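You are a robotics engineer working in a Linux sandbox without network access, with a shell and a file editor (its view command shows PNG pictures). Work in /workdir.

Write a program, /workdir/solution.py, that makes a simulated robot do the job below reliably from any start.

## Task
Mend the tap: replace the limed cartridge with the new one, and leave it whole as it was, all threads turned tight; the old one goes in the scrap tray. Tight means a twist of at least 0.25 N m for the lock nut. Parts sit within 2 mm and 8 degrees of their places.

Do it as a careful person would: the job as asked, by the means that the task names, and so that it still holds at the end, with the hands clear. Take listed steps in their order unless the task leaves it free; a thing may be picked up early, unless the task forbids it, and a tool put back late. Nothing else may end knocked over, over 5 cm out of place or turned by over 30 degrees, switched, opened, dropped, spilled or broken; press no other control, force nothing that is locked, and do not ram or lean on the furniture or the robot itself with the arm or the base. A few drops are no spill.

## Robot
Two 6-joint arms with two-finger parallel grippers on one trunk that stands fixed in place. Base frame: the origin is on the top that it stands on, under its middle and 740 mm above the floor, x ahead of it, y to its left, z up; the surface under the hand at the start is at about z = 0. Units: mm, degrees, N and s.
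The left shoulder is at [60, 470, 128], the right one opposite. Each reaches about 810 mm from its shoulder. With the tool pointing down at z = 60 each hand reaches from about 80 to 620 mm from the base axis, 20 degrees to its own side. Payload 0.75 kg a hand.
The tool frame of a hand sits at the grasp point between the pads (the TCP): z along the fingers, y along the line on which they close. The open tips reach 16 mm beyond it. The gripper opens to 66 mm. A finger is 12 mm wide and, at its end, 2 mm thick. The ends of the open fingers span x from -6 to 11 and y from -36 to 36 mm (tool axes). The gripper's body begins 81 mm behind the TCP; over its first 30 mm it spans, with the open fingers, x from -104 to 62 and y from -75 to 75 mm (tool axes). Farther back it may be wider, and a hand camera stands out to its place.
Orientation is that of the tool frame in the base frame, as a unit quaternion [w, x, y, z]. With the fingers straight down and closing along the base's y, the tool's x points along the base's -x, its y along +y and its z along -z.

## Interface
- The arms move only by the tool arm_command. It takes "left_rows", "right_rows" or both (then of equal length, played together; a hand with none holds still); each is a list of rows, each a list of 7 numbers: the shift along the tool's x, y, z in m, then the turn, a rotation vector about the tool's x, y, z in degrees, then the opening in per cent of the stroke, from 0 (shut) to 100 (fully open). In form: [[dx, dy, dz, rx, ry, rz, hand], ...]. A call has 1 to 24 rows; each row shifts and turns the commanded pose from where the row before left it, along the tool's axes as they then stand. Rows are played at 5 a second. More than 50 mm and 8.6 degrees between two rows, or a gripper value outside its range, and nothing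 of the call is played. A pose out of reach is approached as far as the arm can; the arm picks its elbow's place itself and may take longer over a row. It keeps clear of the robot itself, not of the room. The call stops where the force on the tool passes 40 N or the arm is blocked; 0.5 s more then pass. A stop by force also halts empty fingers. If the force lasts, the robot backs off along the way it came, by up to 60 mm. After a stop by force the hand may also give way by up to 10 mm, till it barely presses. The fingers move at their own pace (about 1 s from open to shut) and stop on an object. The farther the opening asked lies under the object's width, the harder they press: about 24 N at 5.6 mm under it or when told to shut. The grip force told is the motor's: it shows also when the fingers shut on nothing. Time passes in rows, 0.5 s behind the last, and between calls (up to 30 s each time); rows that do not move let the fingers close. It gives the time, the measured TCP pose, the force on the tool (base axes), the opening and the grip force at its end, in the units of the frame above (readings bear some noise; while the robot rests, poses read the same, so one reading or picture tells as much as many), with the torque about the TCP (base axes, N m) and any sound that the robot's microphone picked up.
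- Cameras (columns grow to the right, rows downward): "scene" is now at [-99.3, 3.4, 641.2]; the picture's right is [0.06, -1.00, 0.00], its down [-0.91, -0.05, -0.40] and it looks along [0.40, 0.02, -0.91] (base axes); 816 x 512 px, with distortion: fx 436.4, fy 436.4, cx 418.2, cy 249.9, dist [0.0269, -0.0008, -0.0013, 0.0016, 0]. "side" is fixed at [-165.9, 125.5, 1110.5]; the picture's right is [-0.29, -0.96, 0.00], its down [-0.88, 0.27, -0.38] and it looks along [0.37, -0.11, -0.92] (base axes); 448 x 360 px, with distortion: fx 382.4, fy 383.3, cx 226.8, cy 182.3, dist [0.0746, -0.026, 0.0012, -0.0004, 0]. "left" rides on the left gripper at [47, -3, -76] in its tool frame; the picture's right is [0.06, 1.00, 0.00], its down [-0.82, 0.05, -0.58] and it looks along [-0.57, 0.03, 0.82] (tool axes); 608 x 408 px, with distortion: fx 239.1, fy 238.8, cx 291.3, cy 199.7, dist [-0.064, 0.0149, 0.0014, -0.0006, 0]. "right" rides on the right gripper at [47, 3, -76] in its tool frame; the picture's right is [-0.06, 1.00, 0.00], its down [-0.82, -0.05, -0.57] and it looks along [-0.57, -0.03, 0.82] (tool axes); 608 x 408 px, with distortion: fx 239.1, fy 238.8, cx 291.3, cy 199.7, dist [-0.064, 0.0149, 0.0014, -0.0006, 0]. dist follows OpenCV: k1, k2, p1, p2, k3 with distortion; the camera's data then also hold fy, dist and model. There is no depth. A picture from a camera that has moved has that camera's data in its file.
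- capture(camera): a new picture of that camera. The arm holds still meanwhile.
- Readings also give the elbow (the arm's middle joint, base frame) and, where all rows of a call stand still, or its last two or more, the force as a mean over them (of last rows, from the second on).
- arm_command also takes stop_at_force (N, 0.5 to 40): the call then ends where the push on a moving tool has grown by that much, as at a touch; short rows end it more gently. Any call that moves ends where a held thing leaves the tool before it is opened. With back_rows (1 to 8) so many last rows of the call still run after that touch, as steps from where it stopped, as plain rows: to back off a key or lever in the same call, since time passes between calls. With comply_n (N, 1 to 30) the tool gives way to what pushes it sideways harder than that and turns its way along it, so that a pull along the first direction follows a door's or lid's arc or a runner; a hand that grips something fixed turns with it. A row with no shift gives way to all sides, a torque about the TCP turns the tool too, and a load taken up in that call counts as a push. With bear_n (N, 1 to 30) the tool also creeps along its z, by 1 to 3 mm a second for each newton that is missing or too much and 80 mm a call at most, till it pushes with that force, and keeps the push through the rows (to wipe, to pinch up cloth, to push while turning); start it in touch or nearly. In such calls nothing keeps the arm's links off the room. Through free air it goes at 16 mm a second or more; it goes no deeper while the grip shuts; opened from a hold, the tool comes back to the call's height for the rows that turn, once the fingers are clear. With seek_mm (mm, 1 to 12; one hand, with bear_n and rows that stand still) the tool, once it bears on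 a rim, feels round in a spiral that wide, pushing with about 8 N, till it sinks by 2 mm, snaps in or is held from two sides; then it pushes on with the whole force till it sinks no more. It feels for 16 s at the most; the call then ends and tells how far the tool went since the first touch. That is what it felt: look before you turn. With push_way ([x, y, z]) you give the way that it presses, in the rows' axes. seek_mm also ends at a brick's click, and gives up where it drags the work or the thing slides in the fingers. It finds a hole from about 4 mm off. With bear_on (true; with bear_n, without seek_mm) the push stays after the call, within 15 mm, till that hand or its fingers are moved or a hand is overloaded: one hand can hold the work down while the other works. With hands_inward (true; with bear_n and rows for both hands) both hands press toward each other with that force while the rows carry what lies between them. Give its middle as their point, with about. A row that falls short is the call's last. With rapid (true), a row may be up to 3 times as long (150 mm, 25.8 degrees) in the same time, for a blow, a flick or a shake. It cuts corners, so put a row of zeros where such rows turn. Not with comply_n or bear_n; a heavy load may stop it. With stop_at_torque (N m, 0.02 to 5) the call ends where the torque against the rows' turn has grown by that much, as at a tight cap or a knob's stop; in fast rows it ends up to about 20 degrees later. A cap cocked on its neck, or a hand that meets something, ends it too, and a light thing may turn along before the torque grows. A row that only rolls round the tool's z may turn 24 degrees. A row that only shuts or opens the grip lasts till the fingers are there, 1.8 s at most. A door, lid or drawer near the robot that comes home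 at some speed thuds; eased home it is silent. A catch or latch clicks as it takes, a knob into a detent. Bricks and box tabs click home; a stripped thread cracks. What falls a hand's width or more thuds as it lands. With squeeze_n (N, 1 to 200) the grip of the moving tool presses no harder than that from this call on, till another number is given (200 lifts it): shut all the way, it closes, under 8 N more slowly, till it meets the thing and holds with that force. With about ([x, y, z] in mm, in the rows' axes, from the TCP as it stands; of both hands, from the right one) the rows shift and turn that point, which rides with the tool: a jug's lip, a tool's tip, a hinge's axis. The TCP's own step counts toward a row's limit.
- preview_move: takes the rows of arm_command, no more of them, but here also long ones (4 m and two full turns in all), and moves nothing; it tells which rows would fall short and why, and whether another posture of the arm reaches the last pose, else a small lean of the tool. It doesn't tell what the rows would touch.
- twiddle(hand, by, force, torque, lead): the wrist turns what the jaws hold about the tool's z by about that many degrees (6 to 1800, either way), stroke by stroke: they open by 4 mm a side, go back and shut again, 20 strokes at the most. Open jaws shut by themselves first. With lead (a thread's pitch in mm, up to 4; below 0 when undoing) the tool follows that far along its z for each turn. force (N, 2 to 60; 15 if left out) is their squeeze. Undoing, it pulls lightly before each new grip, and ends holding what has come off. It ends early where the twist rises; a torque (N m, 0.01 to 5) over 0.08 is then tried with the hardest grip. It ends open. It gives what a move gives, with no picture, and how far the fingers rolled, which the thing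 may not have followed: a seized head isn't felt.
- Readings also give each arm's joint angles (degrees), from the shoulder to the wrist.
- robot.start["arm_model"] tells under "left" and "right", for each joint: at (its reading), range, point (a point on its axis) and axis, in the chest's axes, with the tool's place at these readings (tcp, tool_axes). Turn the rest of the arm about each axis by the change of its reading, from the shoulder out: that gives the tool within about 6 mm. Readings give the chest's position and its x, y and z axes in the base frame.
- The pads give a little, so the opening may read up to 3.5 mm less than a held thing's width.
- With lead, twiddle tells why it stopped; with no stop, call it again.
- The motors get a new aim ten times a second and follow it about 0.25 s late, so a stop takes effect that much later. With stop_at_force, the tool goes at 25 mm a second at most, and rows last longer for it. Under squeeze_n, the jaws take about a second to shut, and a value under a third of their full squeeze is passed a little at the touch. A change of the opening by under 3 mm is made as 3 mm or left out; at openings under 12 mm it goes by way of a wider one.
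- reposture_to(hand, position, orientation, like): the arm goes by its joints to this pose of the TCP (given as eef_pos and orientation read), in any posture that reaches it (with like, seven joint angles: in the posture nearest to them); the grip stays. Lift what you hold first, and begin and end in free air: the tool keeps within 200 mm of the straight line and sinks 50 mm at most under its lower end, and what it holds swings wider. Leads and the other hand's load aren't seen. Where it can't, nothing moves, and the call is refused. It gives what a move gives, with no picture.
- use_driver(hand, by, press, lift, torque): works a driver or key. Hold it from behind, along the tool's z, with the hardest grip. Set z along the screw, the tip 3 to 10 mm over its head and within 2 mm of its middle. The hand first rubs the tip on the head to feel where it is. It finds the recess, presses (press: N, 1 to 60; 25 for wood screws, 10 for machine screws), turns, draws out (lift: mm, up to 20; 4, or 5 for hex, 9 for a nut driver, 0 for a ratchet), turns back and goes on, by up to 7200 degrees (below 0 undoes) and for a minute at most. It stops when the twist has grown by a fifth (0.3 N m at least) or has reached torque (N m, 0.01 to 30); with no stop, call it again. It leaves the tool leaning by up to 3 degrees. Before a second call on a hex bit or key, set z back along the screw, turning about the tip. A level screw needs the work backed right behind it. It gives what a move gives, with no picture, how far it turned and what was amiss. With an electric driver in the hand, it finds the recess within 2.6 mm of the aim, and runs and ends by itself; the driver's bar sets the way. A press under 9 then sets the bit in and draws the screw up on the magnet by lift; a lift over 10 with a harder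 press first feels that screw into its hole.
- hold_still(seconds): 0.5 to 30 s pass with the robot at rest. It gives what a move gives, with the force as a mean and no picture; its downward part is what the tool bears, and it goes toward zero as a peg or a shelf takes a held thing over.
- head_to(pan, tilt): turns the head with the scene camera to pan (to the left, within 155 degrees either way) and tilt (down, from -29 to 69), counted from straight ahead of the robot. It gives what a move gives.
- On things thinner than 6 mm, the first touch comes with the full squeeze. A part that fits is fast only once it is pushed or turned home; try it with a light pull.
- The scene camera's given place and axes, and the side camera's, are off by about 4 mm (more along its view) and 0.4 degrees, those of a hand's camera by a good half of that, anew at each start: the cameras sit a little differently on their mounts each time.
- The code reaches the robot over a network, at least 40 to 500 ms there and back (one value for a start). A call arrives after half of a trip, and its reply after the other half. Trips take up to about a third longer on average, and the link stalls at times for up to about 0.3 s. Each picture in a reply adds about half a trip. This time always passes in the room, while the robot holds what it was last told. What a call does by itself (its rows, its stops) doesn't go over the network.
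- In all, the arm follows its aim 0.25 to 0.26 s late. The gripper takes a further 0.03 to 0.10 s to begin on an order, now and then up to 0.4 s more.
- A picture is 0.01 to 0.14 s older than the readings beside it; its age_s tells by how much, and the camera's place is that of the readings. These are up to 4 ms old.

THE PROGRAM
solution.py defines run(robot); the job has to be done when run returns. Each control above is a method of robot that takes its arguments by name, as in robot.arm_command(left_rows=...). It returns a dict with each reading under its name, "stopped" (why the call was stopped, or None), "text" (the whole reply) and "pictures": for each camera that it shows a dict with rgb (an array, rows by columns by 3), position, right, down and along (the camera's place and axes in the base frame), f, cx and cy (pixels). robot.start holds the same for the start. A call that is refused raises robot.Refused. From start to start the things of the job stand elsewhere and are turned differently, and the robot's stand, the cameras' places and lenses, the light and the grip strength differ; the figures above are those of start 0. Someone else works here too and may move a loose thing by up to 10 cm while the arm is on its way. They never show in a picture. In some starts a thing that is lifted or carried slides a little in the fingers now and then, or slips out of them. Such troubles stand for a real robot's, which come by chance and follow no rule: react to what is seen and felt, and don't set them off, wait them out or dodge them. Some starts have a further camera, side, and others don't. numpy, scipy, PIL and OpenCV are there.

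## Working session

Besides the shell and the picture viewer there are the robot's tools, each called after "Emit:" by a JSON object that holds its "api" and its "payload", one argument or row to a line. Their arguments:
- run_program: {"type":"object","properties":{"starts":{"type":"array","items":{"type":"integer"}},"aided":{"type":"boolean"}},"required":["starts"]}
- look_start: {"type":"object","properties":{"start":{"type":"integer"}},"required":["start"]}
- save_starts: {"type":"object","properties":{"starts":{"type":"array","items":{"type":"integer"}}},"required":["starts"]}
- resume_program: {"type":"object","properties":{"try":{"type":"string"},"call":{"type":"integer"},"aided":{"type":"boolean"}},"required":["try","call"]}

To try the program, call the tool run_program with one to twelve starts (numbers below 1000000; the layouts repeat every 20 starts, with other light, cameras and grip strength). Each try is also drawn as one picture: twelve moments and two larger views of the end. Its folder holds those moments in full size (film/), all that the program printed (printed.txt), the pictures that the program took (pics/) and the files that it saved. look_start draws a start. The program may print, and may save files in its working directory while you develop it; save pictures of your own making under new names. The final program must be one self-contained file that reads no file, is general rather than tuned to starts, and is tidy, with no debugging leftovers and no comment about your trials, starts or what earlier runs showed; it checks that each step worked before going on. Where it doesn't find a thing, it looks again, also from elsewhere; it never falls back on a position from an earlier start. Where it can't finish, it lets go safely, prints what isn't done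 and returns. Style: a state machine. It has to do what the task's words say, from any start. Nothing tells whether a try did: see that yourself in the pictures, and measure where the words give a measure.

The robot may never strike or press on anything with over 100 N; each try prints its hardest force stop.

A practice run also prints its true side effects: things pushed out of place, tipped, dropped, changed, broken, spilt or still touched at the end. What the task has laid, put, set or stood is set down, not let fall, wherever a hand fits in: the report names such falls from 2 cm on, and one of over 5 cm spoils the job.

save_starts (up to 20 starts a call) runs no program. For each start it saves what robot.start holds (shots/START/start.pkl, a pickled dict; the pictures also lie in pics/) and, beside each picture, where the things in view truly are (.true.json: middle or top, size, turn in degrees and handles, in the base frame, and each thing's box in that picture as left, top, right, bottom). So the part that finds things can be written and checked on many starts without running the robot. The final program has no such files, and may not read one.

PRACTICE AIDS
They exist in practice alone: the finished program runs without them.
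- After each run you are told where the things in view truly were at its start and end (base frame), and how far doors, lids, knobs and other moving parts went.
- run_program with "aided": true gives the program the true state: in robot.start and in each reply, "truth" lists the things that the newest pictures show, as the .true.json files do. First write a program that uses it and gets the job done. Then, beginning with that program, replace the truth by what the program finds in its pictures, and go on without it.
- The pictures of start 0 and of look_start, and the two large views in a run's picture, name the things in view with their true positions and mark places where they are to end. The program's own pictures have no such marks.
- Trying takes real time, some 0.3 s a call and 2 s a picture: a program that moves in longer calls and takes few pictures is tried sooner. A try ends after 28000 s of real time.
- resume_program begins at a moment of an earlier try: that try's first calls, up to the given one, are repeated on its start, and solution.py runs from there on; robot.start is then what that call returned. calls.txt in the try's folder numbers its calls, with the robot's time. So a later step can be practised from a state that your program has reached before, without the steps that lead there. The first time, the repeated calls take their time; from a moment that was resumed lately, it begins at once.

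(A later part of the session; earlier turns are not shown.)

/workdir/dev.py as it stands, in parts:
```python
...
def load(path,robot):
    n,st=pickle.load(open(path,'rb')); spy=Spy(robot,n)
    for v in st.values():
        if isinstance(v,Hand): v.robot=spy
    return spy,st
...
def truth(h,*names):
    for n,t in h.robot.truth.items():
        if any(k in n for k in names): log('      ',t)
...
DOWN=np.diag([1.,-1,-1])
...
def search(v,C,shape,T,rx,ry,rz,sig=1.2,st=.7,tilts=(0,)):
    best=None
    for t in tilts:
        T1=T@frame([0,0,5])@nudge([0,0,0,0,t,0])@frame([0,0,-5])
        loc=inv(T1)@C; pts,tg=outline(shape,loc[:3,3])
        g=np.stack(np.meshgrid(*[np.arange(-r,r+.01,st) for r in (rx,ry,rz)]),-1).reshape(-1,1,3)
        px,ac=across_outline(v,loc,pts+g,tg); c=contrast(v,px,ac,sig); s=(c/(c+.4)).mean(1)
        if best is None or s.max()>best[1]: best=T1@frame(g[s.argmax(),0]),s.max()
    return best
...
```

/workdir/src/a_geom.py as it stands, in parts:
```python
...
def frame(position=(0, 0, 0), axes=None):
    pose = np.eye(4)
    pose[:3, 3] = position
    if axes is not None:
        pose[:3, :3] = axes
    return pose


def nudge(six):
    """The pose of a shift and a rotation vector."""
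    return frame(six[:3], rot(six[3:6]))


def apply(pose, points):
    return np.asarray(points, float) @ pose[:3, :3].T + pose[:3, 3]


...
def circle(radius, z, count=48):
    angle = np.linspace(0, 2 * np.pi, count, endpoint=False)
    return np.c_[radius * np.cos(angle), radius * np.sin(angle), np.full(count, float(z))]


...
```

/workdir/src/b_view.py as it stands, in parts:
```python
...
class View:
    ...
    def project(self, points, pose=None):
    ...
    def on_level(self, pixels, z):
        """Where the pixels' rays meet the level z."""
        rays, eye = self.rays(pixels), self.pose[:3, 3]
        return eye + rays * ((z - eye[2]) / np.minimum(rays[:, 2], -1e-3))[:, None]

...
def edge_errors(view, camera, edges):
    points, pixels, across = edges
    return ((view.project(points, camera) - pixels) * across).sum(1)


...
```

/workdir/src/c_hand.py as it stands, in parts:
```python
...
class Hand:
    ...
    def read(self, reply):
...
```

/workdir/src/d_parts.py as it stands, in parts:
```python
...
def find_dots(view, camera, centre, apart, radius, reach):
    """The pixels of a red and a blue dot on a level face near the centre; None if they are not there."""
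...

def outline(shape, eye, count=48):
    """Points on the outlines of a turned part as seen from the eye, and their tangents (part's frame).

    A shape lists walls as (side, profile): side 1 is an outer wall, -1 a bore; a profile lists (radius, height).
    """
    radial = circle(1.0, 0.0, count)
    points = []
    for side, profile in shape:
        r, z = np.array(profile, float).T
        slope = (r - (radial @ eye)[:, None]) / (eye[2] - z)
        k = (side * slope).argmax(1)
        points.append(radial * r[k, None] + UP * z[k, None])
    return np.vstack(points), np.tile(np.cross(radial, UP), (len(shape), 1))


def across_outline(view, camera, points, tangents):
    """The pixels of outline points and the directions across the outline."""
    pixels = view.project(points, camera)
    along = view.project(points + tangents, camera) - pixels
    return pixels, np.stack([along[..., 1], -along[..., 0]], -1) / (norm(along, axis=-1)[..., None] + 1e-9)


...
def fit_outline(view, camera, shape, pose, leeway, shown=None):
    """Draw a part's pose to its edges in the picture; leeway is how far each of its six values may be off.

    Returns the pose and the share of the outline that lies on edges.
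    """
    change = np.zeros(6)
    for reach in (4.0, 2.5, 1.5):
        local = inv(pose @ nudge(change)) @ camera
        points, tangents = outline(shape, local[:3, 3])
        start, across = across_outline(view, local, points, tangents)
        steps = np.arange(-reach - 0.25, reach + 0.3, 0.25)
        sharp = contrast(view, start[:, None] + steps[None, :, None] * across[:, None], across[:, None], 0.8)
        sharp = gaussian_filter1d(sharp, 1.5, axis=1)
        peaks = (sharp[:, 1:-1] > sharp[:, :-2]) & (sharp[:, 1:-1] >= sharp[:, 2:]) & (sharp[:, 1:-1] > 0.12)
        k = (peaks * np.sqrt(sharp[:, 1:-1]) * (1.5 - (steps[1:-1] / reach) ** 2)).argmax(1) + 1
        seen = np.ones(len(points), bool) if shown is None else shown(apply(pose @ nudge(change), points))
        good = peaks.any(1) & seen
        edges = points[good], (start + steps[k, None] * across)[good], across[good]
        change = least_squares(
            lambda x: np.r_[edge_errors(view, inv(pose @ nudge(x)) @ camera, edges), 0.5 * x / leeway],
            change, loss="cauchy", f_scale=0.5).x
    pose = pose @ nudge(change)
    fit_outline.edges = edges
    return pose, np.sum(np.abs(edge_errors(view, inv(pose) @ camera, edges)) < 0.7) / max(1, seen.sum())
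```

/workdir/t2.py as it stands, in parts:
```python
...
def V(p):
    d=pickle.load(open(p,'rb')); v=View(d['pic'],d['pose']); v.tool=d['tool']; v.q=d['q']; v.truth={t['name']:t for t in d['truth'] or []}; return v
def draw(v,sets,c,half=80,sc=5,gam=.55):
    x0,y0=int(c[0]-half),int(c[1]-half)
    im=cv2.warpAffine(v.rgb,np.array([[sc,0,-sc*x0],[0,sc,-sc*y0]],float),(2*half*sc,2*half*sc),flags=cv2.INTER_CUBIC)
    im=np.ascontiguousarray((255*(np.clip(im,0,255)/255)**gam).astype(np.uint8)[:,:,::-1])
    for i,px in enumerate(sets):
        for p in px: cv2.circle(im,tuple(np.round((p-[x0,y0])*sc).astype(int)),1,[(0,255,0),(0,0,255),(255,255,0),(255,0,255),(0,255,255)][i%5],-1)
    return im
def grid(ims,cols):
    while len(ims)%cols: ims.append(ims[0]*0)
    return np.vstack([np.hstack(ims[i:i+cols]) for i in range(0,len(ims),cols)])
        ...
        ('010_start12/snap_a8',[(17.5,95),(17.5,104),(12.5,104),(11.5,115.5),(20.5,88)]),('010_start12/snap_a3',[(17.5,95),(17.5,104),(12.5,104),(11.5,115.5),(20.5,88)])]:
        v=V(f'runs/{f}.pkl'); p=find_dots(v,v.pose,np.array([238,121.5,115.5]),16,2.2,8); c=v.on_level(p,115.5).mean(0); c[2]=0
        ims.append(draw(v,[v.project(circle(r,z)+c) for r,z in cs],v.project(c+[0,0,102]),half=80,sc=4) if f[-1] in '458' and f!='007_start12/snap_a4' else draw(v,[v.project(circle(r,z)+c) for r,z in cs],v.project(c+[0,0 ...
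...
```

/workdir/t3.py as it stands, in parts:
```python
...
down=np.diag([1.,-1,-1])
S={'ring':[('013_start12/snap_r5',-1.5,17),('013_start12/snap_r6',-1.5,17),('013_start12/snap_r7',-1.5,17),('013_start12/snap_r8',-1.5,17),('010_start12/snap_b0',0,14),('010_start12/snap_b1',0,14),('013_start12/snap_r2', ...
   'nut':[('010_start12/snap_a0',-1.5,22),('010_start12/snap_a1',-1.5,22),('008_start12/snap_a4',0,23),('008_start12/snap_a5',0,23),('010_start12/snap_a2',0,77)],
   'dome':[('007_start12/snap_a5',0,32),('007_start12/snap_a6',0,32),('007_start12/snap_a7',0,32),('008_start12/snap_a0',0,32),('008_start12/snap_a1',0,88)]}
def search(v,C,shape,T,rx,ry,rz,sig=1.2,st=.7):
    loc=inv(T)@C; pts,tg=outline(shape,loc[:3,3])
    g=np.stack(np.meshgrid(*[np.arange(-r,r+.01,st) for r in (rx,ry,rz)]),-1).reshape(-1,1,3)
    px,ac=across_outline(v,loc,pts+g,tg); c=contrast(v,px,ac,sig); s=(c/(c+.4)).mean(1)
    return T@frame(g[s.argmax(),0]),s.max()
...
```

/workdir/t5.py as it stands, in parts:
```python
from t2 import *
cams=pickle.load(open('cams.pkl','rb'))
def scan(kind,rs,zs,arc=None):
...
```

```bash
cd /workdir && cat > t6.py <<'EOF'
from t3 import *
n,st=pickle.load(open('runs/011_start12/ck_new.pkl','rb')); tap=st['tap']
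ims=[]
for t in ('nh0','nh1','nh2'):
    v=V(f'runs/018_start12/snap_{t}.pkl'); C=inv(v.tool)@v.pose
    for z0 in (23,26,29):
        T,s=search(v,C,NUT,frame([0,0,z0],DOWN),4.2,1.4,1.4)
        T,sh=fit_outline(v,C,NUT,T,np.array([3,3,3,.3,.3,.1])); e=fit_outline.edges
        print(t,z0,s,sh,'top in tool',apply(T,[0,0,30]),'base',apply(v.tool@T,[0,0,30]),v.truth['lock nut']['centre'],v.truth['lock nut']['foot_top_z'],v.tool[:3,3])
    loc=inv(T)@C
    ims.append(draw(v,[v.project(outline(NUT,loc[:3,3])[0],loc),e[1]],v.project([0,0,25],loc),half=80,sc=4))
p=find_dots(v,v.pose,np.array([238,121.5,115.5]),16,2.2,8); print(v.on_level(p,115.6))
cv2.imwrite('v/m.png',grid(ims,3))
EOF
python t6.py
```

```text
nh0 23 0.6894995117665289 0.5416666666666666 top in tool [-0.06 -0.42 -5.6 ] base [218.16 337.83 168.73] [219.0, 336.0, 149.0] [134.0, 164.0] [218.24 337.42 163.13]
nh0 26 0.6847962944900255 0.5416666666666666 top in tool [-0.1  -0.4  -5.52] base [218.12 337.81 168.66] [219.0, 336.0, 149.0] [134.0, 164.0] [218.24 337.42 163.13]
nh0 29 0.6517627517331886 0.4583333333333333 top in tool [-2.39 -0.43 -3.01] base [215.84 337.81 166.13] [219.0, 336.0, 149.0] [134.0, 164.0] [218.24 337.42 163.13]
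nh1 23 0.7199706082079761 0.5416666666666666 top in tool [ 0.02 -0.53 -5.68] base [236.08 122.8  174.8 ] [234.0, 122.0, 158.0] [143.0, 173.0] [236.06 122.32 169.11]
nh1 26 0.7136903536083304 0.5416666666666666 top in tool [ 0.14 -0.57 -5.93] base [236.21 122.83 175.05] [234.0, 122.0, 158.0] [143.0, 173.0] [236.06 122.32 169.11]
nh1 29 0.6555332913375119 0.5208333333333334 top in tool [-2.21 -0.47 -3.44] base [233.85 122.77 172.55] [234.0, 122.0, 158.0] [143.0, 173.0] [236.06 122.32 169.11]
nh2 23 0.6997788391597287 0.4895833333333333 top in tool [-0.59 -0.35 -4.61] base [236.55 121.1  119.95] [236.0, 120.0, 104.0] [89.0, 120.0] [237.15 120.74 115.34]
nh2 26 0.7003122371096119 0.5729166666666666 top in tool [-1.24 -0.39 -3.35] base [235.9  121.14 118.69] [236.0, 120.0, 104.0] [89.0, 120.0] [237.15 120.74 115.34]
nh2 29 0.6782743497838032 0.46875 top in tool [-2.18 -0.52 -3.24] base [234.96 121.28 118.58] [236.0, 120.0, 104.0] [89.0, 120.0] [237.15 120.74 115.34]
[[238.6  129.22 115.6 ]
 [238.21 113.15 115.6 ]]
```

View /workdir/v/m.png

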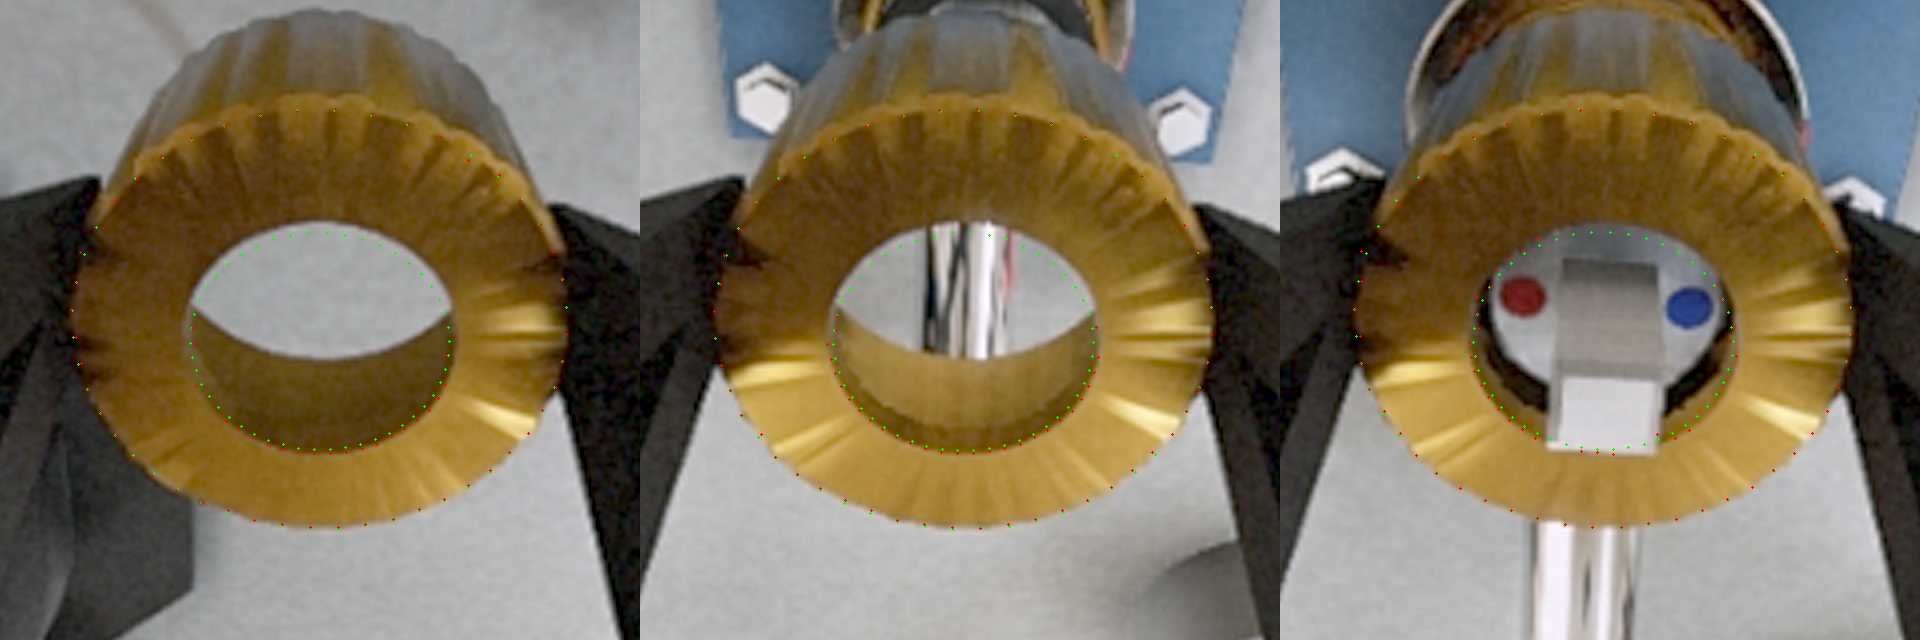

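```bash
cd /workdir && cat > t7.py <<'EOF'
from t2 import *
import sys
SH={'ring':lambda p:[(1,[(p[2],0),(p[2],p[0])]),(-1,[(12.5,p[1]),(12.5,p[0])])],
    'nut':lambda p:[(1,[(p[0],0),(p[0],30-p[1]),(p[0]-p[1],30)]),(-1,[(12.5,30-p[2]),(12.5,30)])],
    'dome':lambda p:[(1,[(p[5],0),(27,29),(p[0],32),(p[1],34.5),(p[2],36.5)]),(-1,[(12.5,p[4]-p[3]),(12.5,p[4])])]}
P0={'ring':[9,0,17.5],'nut':[23.7,1,7.],'dome':[26.3,24.5,21.5,6.,38.5,27]}
# file, in hand?, guess
S={'ring':[('013_start12/snap_r5',1,[-2.5,-.5,17]),('013_start12/snap_r6',1,[-2.5,-.5,17]),('013_start12/snap_r7',1,[-2.5,-.5,17]),('010_start12/snap_b0',1,[0,-.5,14]),('013_start12/snap_r2',0,[148,304,2]),('013_start12/snap_r1',0,[148,304,2])],
   'nut':[('018_start12/snap_nh0',1,[-1.5,-.4,26.5]),('018_start12/snap_nh1',1,[-1.5,-.4,26.5]),('010_start12/snap_a1',1,[0.5,-.4,22.5]),('018_start12/snap_nut1',0,[219,335,2]),('018_start12/snap_nut3',0,[219,335,2]),('018_start12/snap_n50',0,[219,335,2]),('018_start12/snap_n36',0,[219,335,2])],
   'dome':[('008_start12/snap_a0',1,[-.5,-.4,32]),('008_start12/snap_a1',0,[298,331,2])]+[(f'018_start12/snap_dome{i}',0,[298,331,2]) for i in range(4)]}
ims=[]
for k in sys.argv[1:]:
    p=np.array(P0[k],float); n=len(p); obs=[]
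    for f,held,g in S[k]:
        v=V(f'runs/{f}.pkl'); C=inv(v.tool)@v.pose if held else v.pose; T=frame(g,DOWN if held else None)
        T,s=search(v,C,SH[k](p),T,*((1.4,.7,1.4) if held else (4.2,4.2,2.8)),st=.35 if held else .7); obs.append([v,C,T,T,held,f])
    for it in range(4):
        E=[]
        for o in obs:
            v,C,T,T0=o[:4]; T,sh=fit_outline(v,C,SH[k](p),T,np.array([.3,.3,.3,.05,.05,.1])); e=fit_outline.edges
            p0=outline(SH[k](p),(inv(T)@C)[:3,3])[0]; idx=[norm(p0-q,axis=1).argmin() for q in e[0]]; E.append((idx,e[1],e[2])); o[2]=T
        def f(x):
            r=[(x[:n]-P0[k])/3]
            for i,((v,C,T,T0,held,_),(idx,px,ac)) in enumerate(zip(obs,E)):
                T1=T@nudge(np.r_[x[n+5*i:n+5*i+5],0]); loc=inv(T1)@C
                r+=[edge_errors(v,loc,(outline(SH[k](x[:n]),loc[:3,3])[0][idx],px,ac)),np.degrees(T1[:2,2])/1.]
            return np.concatenate(r)
        s=least_squares(f,np.r_[p,np.zeros(5*len(obs))],loss='cauchy',f_scale=.7); p=s.x[:n]; print(k,p,np.median(abs(s.fun)))
        for i,o in enumerate(obs): o[2]=o[2]@nudge(np.r_[s.x[n+5*i:n+5*i+5],0])
    for (v,C,T,_,held,fn),e in zip(obs,E):
        print('  ',fn,T[:3,3],np.degrees(T[:2,2])); loc=inv(T)@C
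        ims.append(draw(v,[v.project(outline(SH[k](p),loc[:3,3])[0],loc),e[1]],v.project([0,0,{'ring':4,'nut':22,'dome':28}[k]],loc),half=80,sc=3))
cv2.imwrite('v/m.png',grid(ims,4))
EOF
python t7.py ring; python t7.py nut dome
```

```text
ring [ 8.33  0.19 17.39] 0.13901813095887258
ring [ 8.43  0.26 17.33] 0.07854293260147088
ring [ 8.45  0.26 17.33] 0.035506361606516185
ring [ 8.5   0.3  17.31] 0.041606051737145634
   013_start12/snap_r5 [-2.4  -0.55 16.65] [0.47 0.89]
   013_start12/snap_r6 [-2.39 -0.55 16.65] [0.47 0.66]
   013_start12/snap_r7 [-2.38 -0.56 16.55] [0.09 0.53]
   010_start12/snap_b0 [-0.56 -0.47 13.5 ] [0.03 0.14]
   013_start12/snap_r2 [147.31 304.87   3.99] [-1.9   0.03]
   013_start12/snap_r1 [146.99 305.56   3.45] [-0.43 -0.16]
nut [23.46  1.25  7.43] 0.22231899421892967
nut [23.4   1.16  7.36] 0.24109319994957742
nut [23.37  1.15  7.4 ] 0.24531431849267396
nut [23.34  1.12  7.37] 0.2429855221718662
   018_start12/snap_nh0 [-0.79 -0.55 23.93] [1.34 0.14]
   018_start12/snap_nh1 [-0.86 -0.54 24.07] [1.31 0.11]
   010_start12/snap_a1 [ 2.43 -0.53 19.84] [1.35 0.12]
   018_start12/snap_nut1 [220.41 338.2    3.87] [0.21 0.21]
   018_start12/snap_nut3 [218.24 335.23   4.73] [ 0.02 -0.3 ]
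   018_start12/snap_n50 [218.22 335.52   4.58] [ 0.54 -0.42]
   018_start12/snap_n36 [218.61 335.31   4.42] [ 0.5  -0.18]
dome [26.03 24.01 22.69  5.71 38.36 27.15] 0.27159324498643345
dome [25.77 24.07 22.7   5.76 38.53 27.25] 0.2744114045308612
dome [25.8  24.35 23.07  5.8  38.98 27.22] 0.29513145315719463
dome [25.71 24.32 23.2   5.88 39.19 27.24] 0.28413559077753536
   008_start12/snap_a0 [-0.8  -0.77 33.06] [1.42 0.69]
   008_start12/snap_a1 [295.8  332.39  -0.3 ] [1.32 0.29]
   018_start12/snap_dome0 [298.3  332.64  -0.5 ] [0.17 0.53]
   018_start12/snap_dome1 [296.4  333.83  -0.5 ] [-0.31 -0.48]
   018_start12/snap_dome2 [296.06 333.28  -0.41] [ 1.24 -1.7 ]
   018_start12/snap_dome3 [296.38 331.67  -0.04] [ 0.78 -0.08]
```

View /workdir/v/m.png

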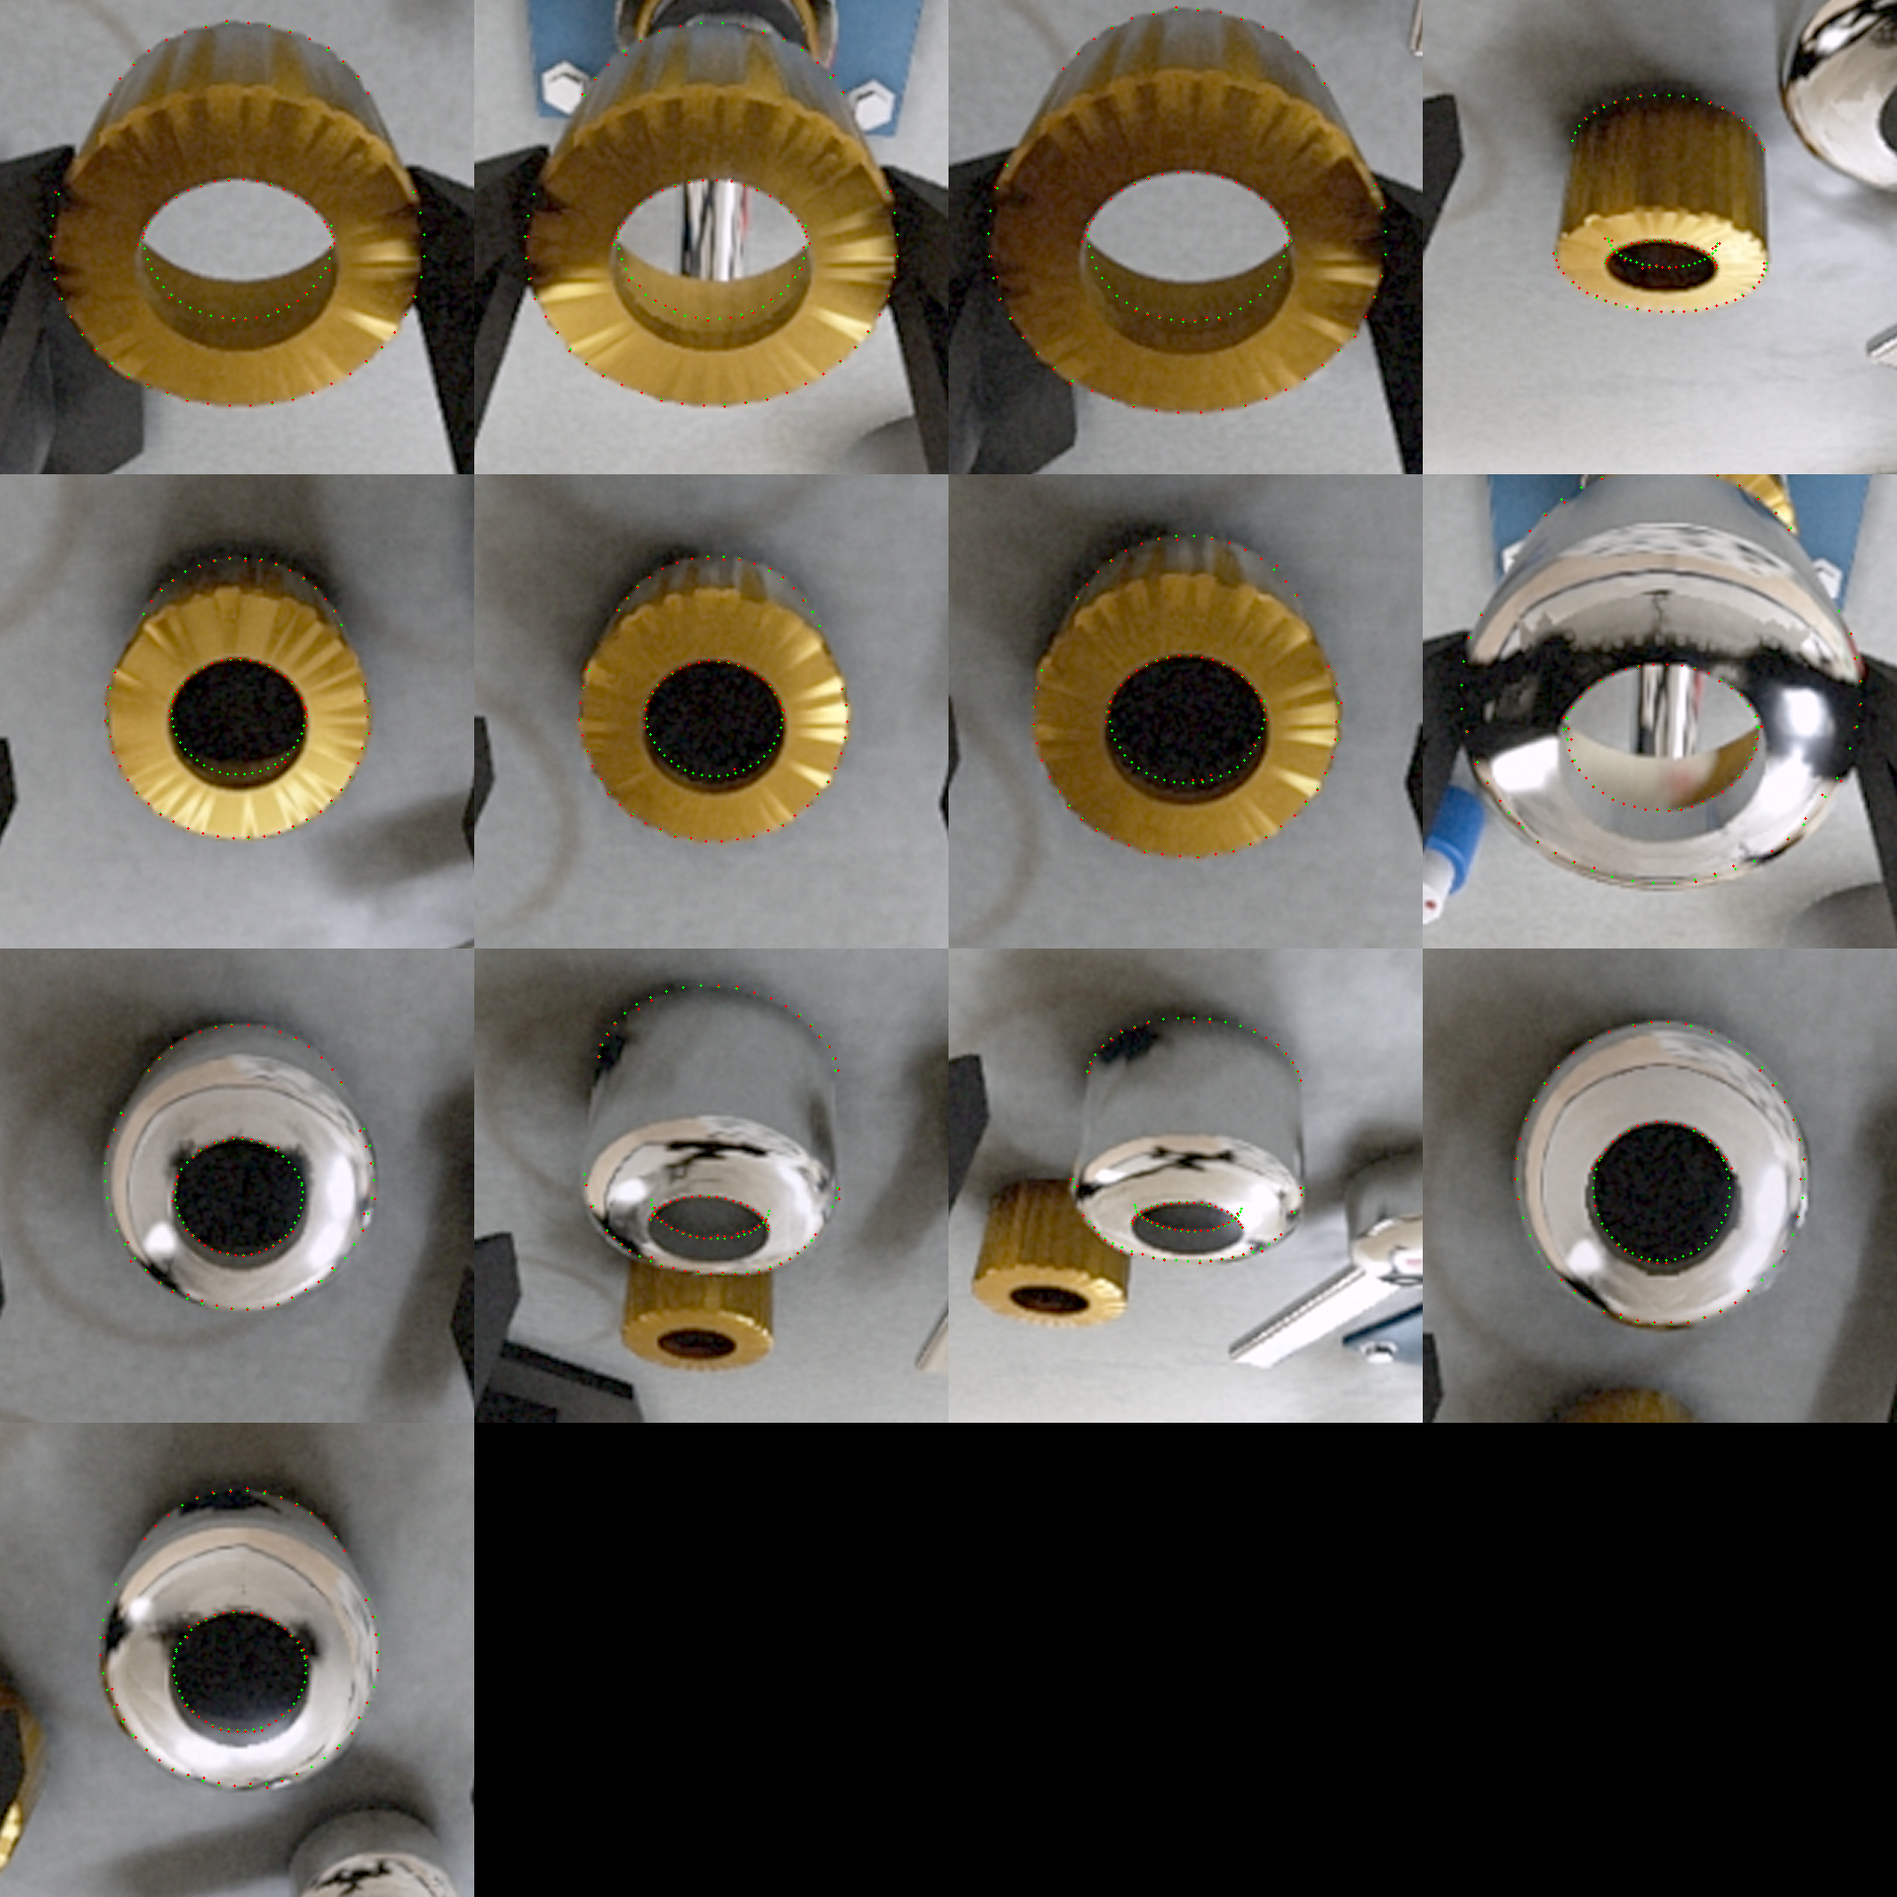

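```bash
cd /workdir && python - <<'EOF'
p='src/d_parts.py'; s=open(p).read()
a=s.index('def outline('); b=s.index('def across_outline')
s=s[:a]+'''def outline(shape, eye, count=60):
    """Points on the outline of a turned part (its frame), their tangents, and which of them the eye sees.

    A shape is the profile of its outer wall and the circles of its bore from the top down, as (radius, height).
    """
    wall, bore = shape
    radial = circle(1.0, 0.0, count)
    r, z = np.array(wall, float).T
    k = ((r - (radial @ eye)[:, None]) / (eye[2] - z)).argmax(1)
    points, seen = [radial * r[k, None] + UP * z[k, None]], [np.ones(count, bool)]
    for i, (radius, height) in enumerate(bore):
        points.append(circle(radius, height, count))
        seen.append(np.ones(count, bool))
        for opening, level in bore[:i]:
            passing = points[-1] + (eye - points[-1]) * (level - height) / (eye[2] - height)
            seen[-1] &= norm(passing[:, :2], axis=1) < opening - 0.5
    return np.vstack(points), np.tile(np.cross(radial, UP), (len(points), 1)), np.concatenate(seen)


'''+s[b:]
s=s.replace("points, tangents = outline(shape, local[:3, 3])","points, tangents, seen = outline(shape, local[:3, 3])")
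s=s.replace("""        seen = np.ones(len(points), bool) if shown is None else shown(apply(pose @ nudge(change), points))
""","""        if shown is not None:
            seen &= shown(apply(pose @ nudge(change), points))
""")
s=s.replace("""        edges = points[good], (start + steps[k, None] * across)[good], across[good]
""","""        weight = np.minimum(1.0, sharp[np.arange(len(k)), k] / 0.8)[:, None]
        edges = points[good], (start + steps[k, None] * across)[good], (across * weight)[good]
""")
s=s.replace("fit_outline.edges = edges","fit_outline.edges = edges; fit_outline.good = good")
open(p,'w').write(s)
s=open('dev.py').read()
s=s.replace("pts,tg=outline(shape,loc[:3,3])","pts,tg,sn=outline(shape,loc[:3,3]); pts=pts[sn]; tg=tg[sn]")
open('dev.py','w').write(s)
EOF
cat > t7.py <<'EOF'
from t2 import *
import sys
SH={'ring':lambda p:([(p[0],0),(p[0],p[1])],[(p[2],p[1]),(p[2],0)]),
    'nut':lambda p:([(p[0],0),(p[0],30-p[1]),(p[0]-p[1],30)],[(p[2],30),(p[3],0)]),
    'dome':lambda p:([(p[5],0),(p[7],29),(p[0],32),(p[1],34.5),(p[2],36.5)],[(p[4],p[8]),(p[4],p[8]-p[3]),(p[6],0)])}
P0={'ring':[17.5,8.6,12.6],'nut':[23.8,1.1,12.8,21.],'dome':[26.2,24.8,22.5,6.,13,27,24.5,27,38.5]}
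S={'ring':[('013_start12/snap_r5',1,[-2.5,-.5,17]),('013_start12/snap_r6',1,[-2.5,-.5,17]),('013_start12/snap_r7',1,[-2.5,-.5,17]),('010_start12/snap_b0',1,[0,-.5,14]),('013_start12/snap_r2',0,[148,304,2]),('013_start12/snap_r1',0,[148,304,2])],
   'nut':[('018_start12/snap_nh0',1,[-1.5,-.4,26.5]),('018_start12/snap_nh1',1,[-1.5,-.4,26.5]),('010_start12/snap_a1',1,[1,-.4,22.5]),('018_start12/snap_nut1',0,[219,335,2]),('018_start12/snap_nut3',0,[219,335,2]),('018_start12/snap_n50',0,[219,335,2]),('018_start12/snap_n36',0,[219,335,2])],
   'dome':[('008_start12/snap_a0',1,[-.5,-.4,32]),('008_start12/snap_a1',0,[298,331,2])]+[(f'018_start12/snap_dome{i}',0,[298,331,2]) for i in range(4)]}
cams=pickle.load(open('cams.pkl','rb')); Z0={'ring':95.2,'nut':78,'dome':76.4}
ims=[]
for k in sys.argv[1:]:
    p=np.array(P0[k],float); n=len(p); obs=[]
    for f,held,g in S[k]:
        v=V(f'runs/{f}.pkl'); C=inv(v.tool)@v.pose if held else v.pose; T=frame(g,DOWN if held else None)
        T,s=search(v,C,SH[k](p),T,*((1.4,.7,1.4) if held else (4.2,4.2,2.8)),st=.35 if held else .7); obs.append([v,C,T,T,held,f])
    for kk,f,C in cams:
        if kk==k: T=frame([0,.1,Z0[k]]); obs.append([V(f'runs/{f}.pkl'),C,T,T,2,f])
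    for it in range(5):
        E=[]
        for o in obs:
            v,C,T,T0=o[:4]; T,sh=fit_outline(v,C,SH[k](p),T,np.array([.1,.1,.03,.02,.02,.1]),shown=(lambda P:(P[:,2]>Z0[k]+5)&((norm(P[:,:2],axis=1)>15)|((P[:,2]>Z0[k]+{'ring':5,'nut':29,'dome':36}[k])&(P[:,:2]@C[:2,3]>0)))) if o[4]==2 else None); e=fit_outline.edges
            E.append((fit_outline.good,e[1],e[2])); o[2]=T
        def f(x):
            r=[(x[:n]-P0[k])/2]
            for i,((v,C,T,T0,held,_),(idx,px,ac)) in enumerate(zip(obs,E)):
                T1=T@nudge(np.r_[x[n+5*i:n+5*i+5],0]); loc=inv(T1)@C
                r+=[edge_errors(v,loc,(outline(SH[k](x[:n]),loc[:3,3])[0][idx],px,ac)),np.degrees(T1[:2,2])/(.1 if held==2 else .7)]
                if held==2: r+=[(T1[:3,3]-T0[:3,3])/[.3,.3,.03]]
            return np.concatenate(r)
        s=least_squares(f,np.r_[p,np.zeros(5*len(obs))],loss='soft_l1',f_scale=.4); p=s.x[:n]; print(k,p,np.median(abs(s.fun)))
        for i,o in enumerate(obs): o[2]=o[2]@nudge(np.r_[s.x[n+5*i:n+5*i+5],0])
    for (v,C,T,_,held,fn),e in zip(obs,E):
        print('  ',fn,T[:3,3],np.degrees(T[:2,2])); loc=inv(T)@C; o=outline(SH[k](p),loc[:3,3])
        ims.append(draw(v,[v.project(o[0][o[2]],loc),e[1]],v.project([0,0,{'ring':4,'nut':22,'dome':28}[k]],loc),half=80,sc=3))
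cv2.imwrite('v/m.png',grid(ims,4))
EOF
python t7.py ring; python t7.py nut;  python t7.py dome
```

```text
ring [17.26  8.76 12.62] 0.17722171443673226
ring [17.24  8.72 12.6 ] 0.22434172245710707
ring [17.23  8.72 12.59] 0.23303796919946104
ring [17.23  8.71 12.59] 0.23580680922791186
ring [17.22  8.72 12.59] 0.23633764325223028
   013_start12/snap_r5 [-2.23 -0.55 16.34] [0.26 0.78]
   013_start12/snap_r6 [-2.22 -0.55 16.34] [0.29 0.75]
   013_start12/snap_r7 [-2.24 -0.56 16.33] [-0.02  0.67]
   010_start12/snap_b0 [-0.47 -0.46 13.36] [-0.03  0.05]
   013_start12/snap_r2 [147.1  304.84   3.64] [-1.28 -0.05]
   013_start12/snap_r1 [146.99 305.52   3.41] [-0.61  0.03]
   010_start12/snap_a3 [-0.95  0.29 95.2 ] [-0.01  0.  ]
   010_start12/snap_a4 [-2.   0.4 95.2] [-0.02  0.  ]
   010_start12/snap_a6 [-0.09  0.24 95.2 ] [-0.  0.]
   010_start12/snap_a7 [-0.95  0.2  95.2 ] [ 0. -0.]
   010_start12/snap_a8 [-1.    0.25 95.2 ] [-0.01 -0.  ]
nut [23.7   1.   12.68 20.84] 0.17203345432258463
nut [23.68  0.99 12.66 20.84] 0.2230638552266378
nut [23.68  0.98 12.66 20.84] 0.2355813711773547
nut [23.68  0.98 12.66 20.84] 0.23385421003393694
nut [23.67  0.98 12.66 20.85] 0.2372046075242058
   018_start12/snap_nh0 [-1.3  -0.5  25.01] [1.   0.11]
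   018_start12/snap_nh1 [-1.22 -0.59 24.94] [0.93 0.22]
   010_start12/snap_a1 [ 1.94 -0.49 20.89] [1.07 0.07]
   018_start12/snap_nut1 [218.79 337.3    2.56] [-0.2  -0.02]
   018_start12/snap_nut3 [217.85 334.7    2.76] [ 0.11 -0.46]
   018_start12/snap_n50 [217.64 335.45   2.93] [ 0.34 -0.32]
   018_start12/snap_n36 [218.05 335.3    3.07] [ 0.34 -0.14]
   008_start12/snap_a2 [-0.28  0.11 78.  ] [ 0. -0.]
   008_start12/snap_a3 [-0.09  0.13 78.  ] [-0. -0.]
   008_start12/snap_a4 [-0.32  0.02 78.  ] [ 0. -0.]
   008_start12/snap_a5 [-0.36 -0.01 78.  ] [-0.   -0.01]
dome [26.13 25.26 23.67  7.03 13.08 27.19 25.02 27.09 39.75] 0.2627375989633324
dome [26.03 25.28 23.78  7.08 13.15 27.38 25.2  27.1  39.89] 0.28471070778478275
dome [26.11 25.32 23.86  7.07 13.15 27.41 25.22 27.07 40.07] 0.2774615123527617
dome [26.12 25.3  23.87  7.07 13.17 27.48 25.29 27.09 40.06] 0.27060664056024114
dome [26.17 25.31 23.83  7.07 13.16 27.43 25.27 27.07 40.05] 0.2728504275266432
   008_start12/snap_a0 [-1.17 -0.62 34.57] [0.49 0.52]
   008_start12/snap_a1 [295.36 332.48  -3.25] [ 0.27 -0.28]
   018_start12/snap_dome0 [296.   333.02  -2.39] [0.21 0.23]
   018_start12/snap_dome1 [294.73 332.94  -1.8 ] [-0.04 -0.38]
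   018_start12/snap_dome2 [296.13 333.41  -1.8 ] [ 0.14 -1.9 ]
   018_start12/snap_dome3 [296.26 331.07  -2.83] [ 0.13 -0.46]
   007_start12/snap_a3 [ 0.09  0.09 76.4 ] [ 0.02 -0.  ]
   007_start12/snap_a4 [-0.44 -0.31 76.4 ] [-0.02 -0.02]
   007_start12/snap_a5 [-0.23 -0.14 76.4 ] [-0.02 -0.03]
```

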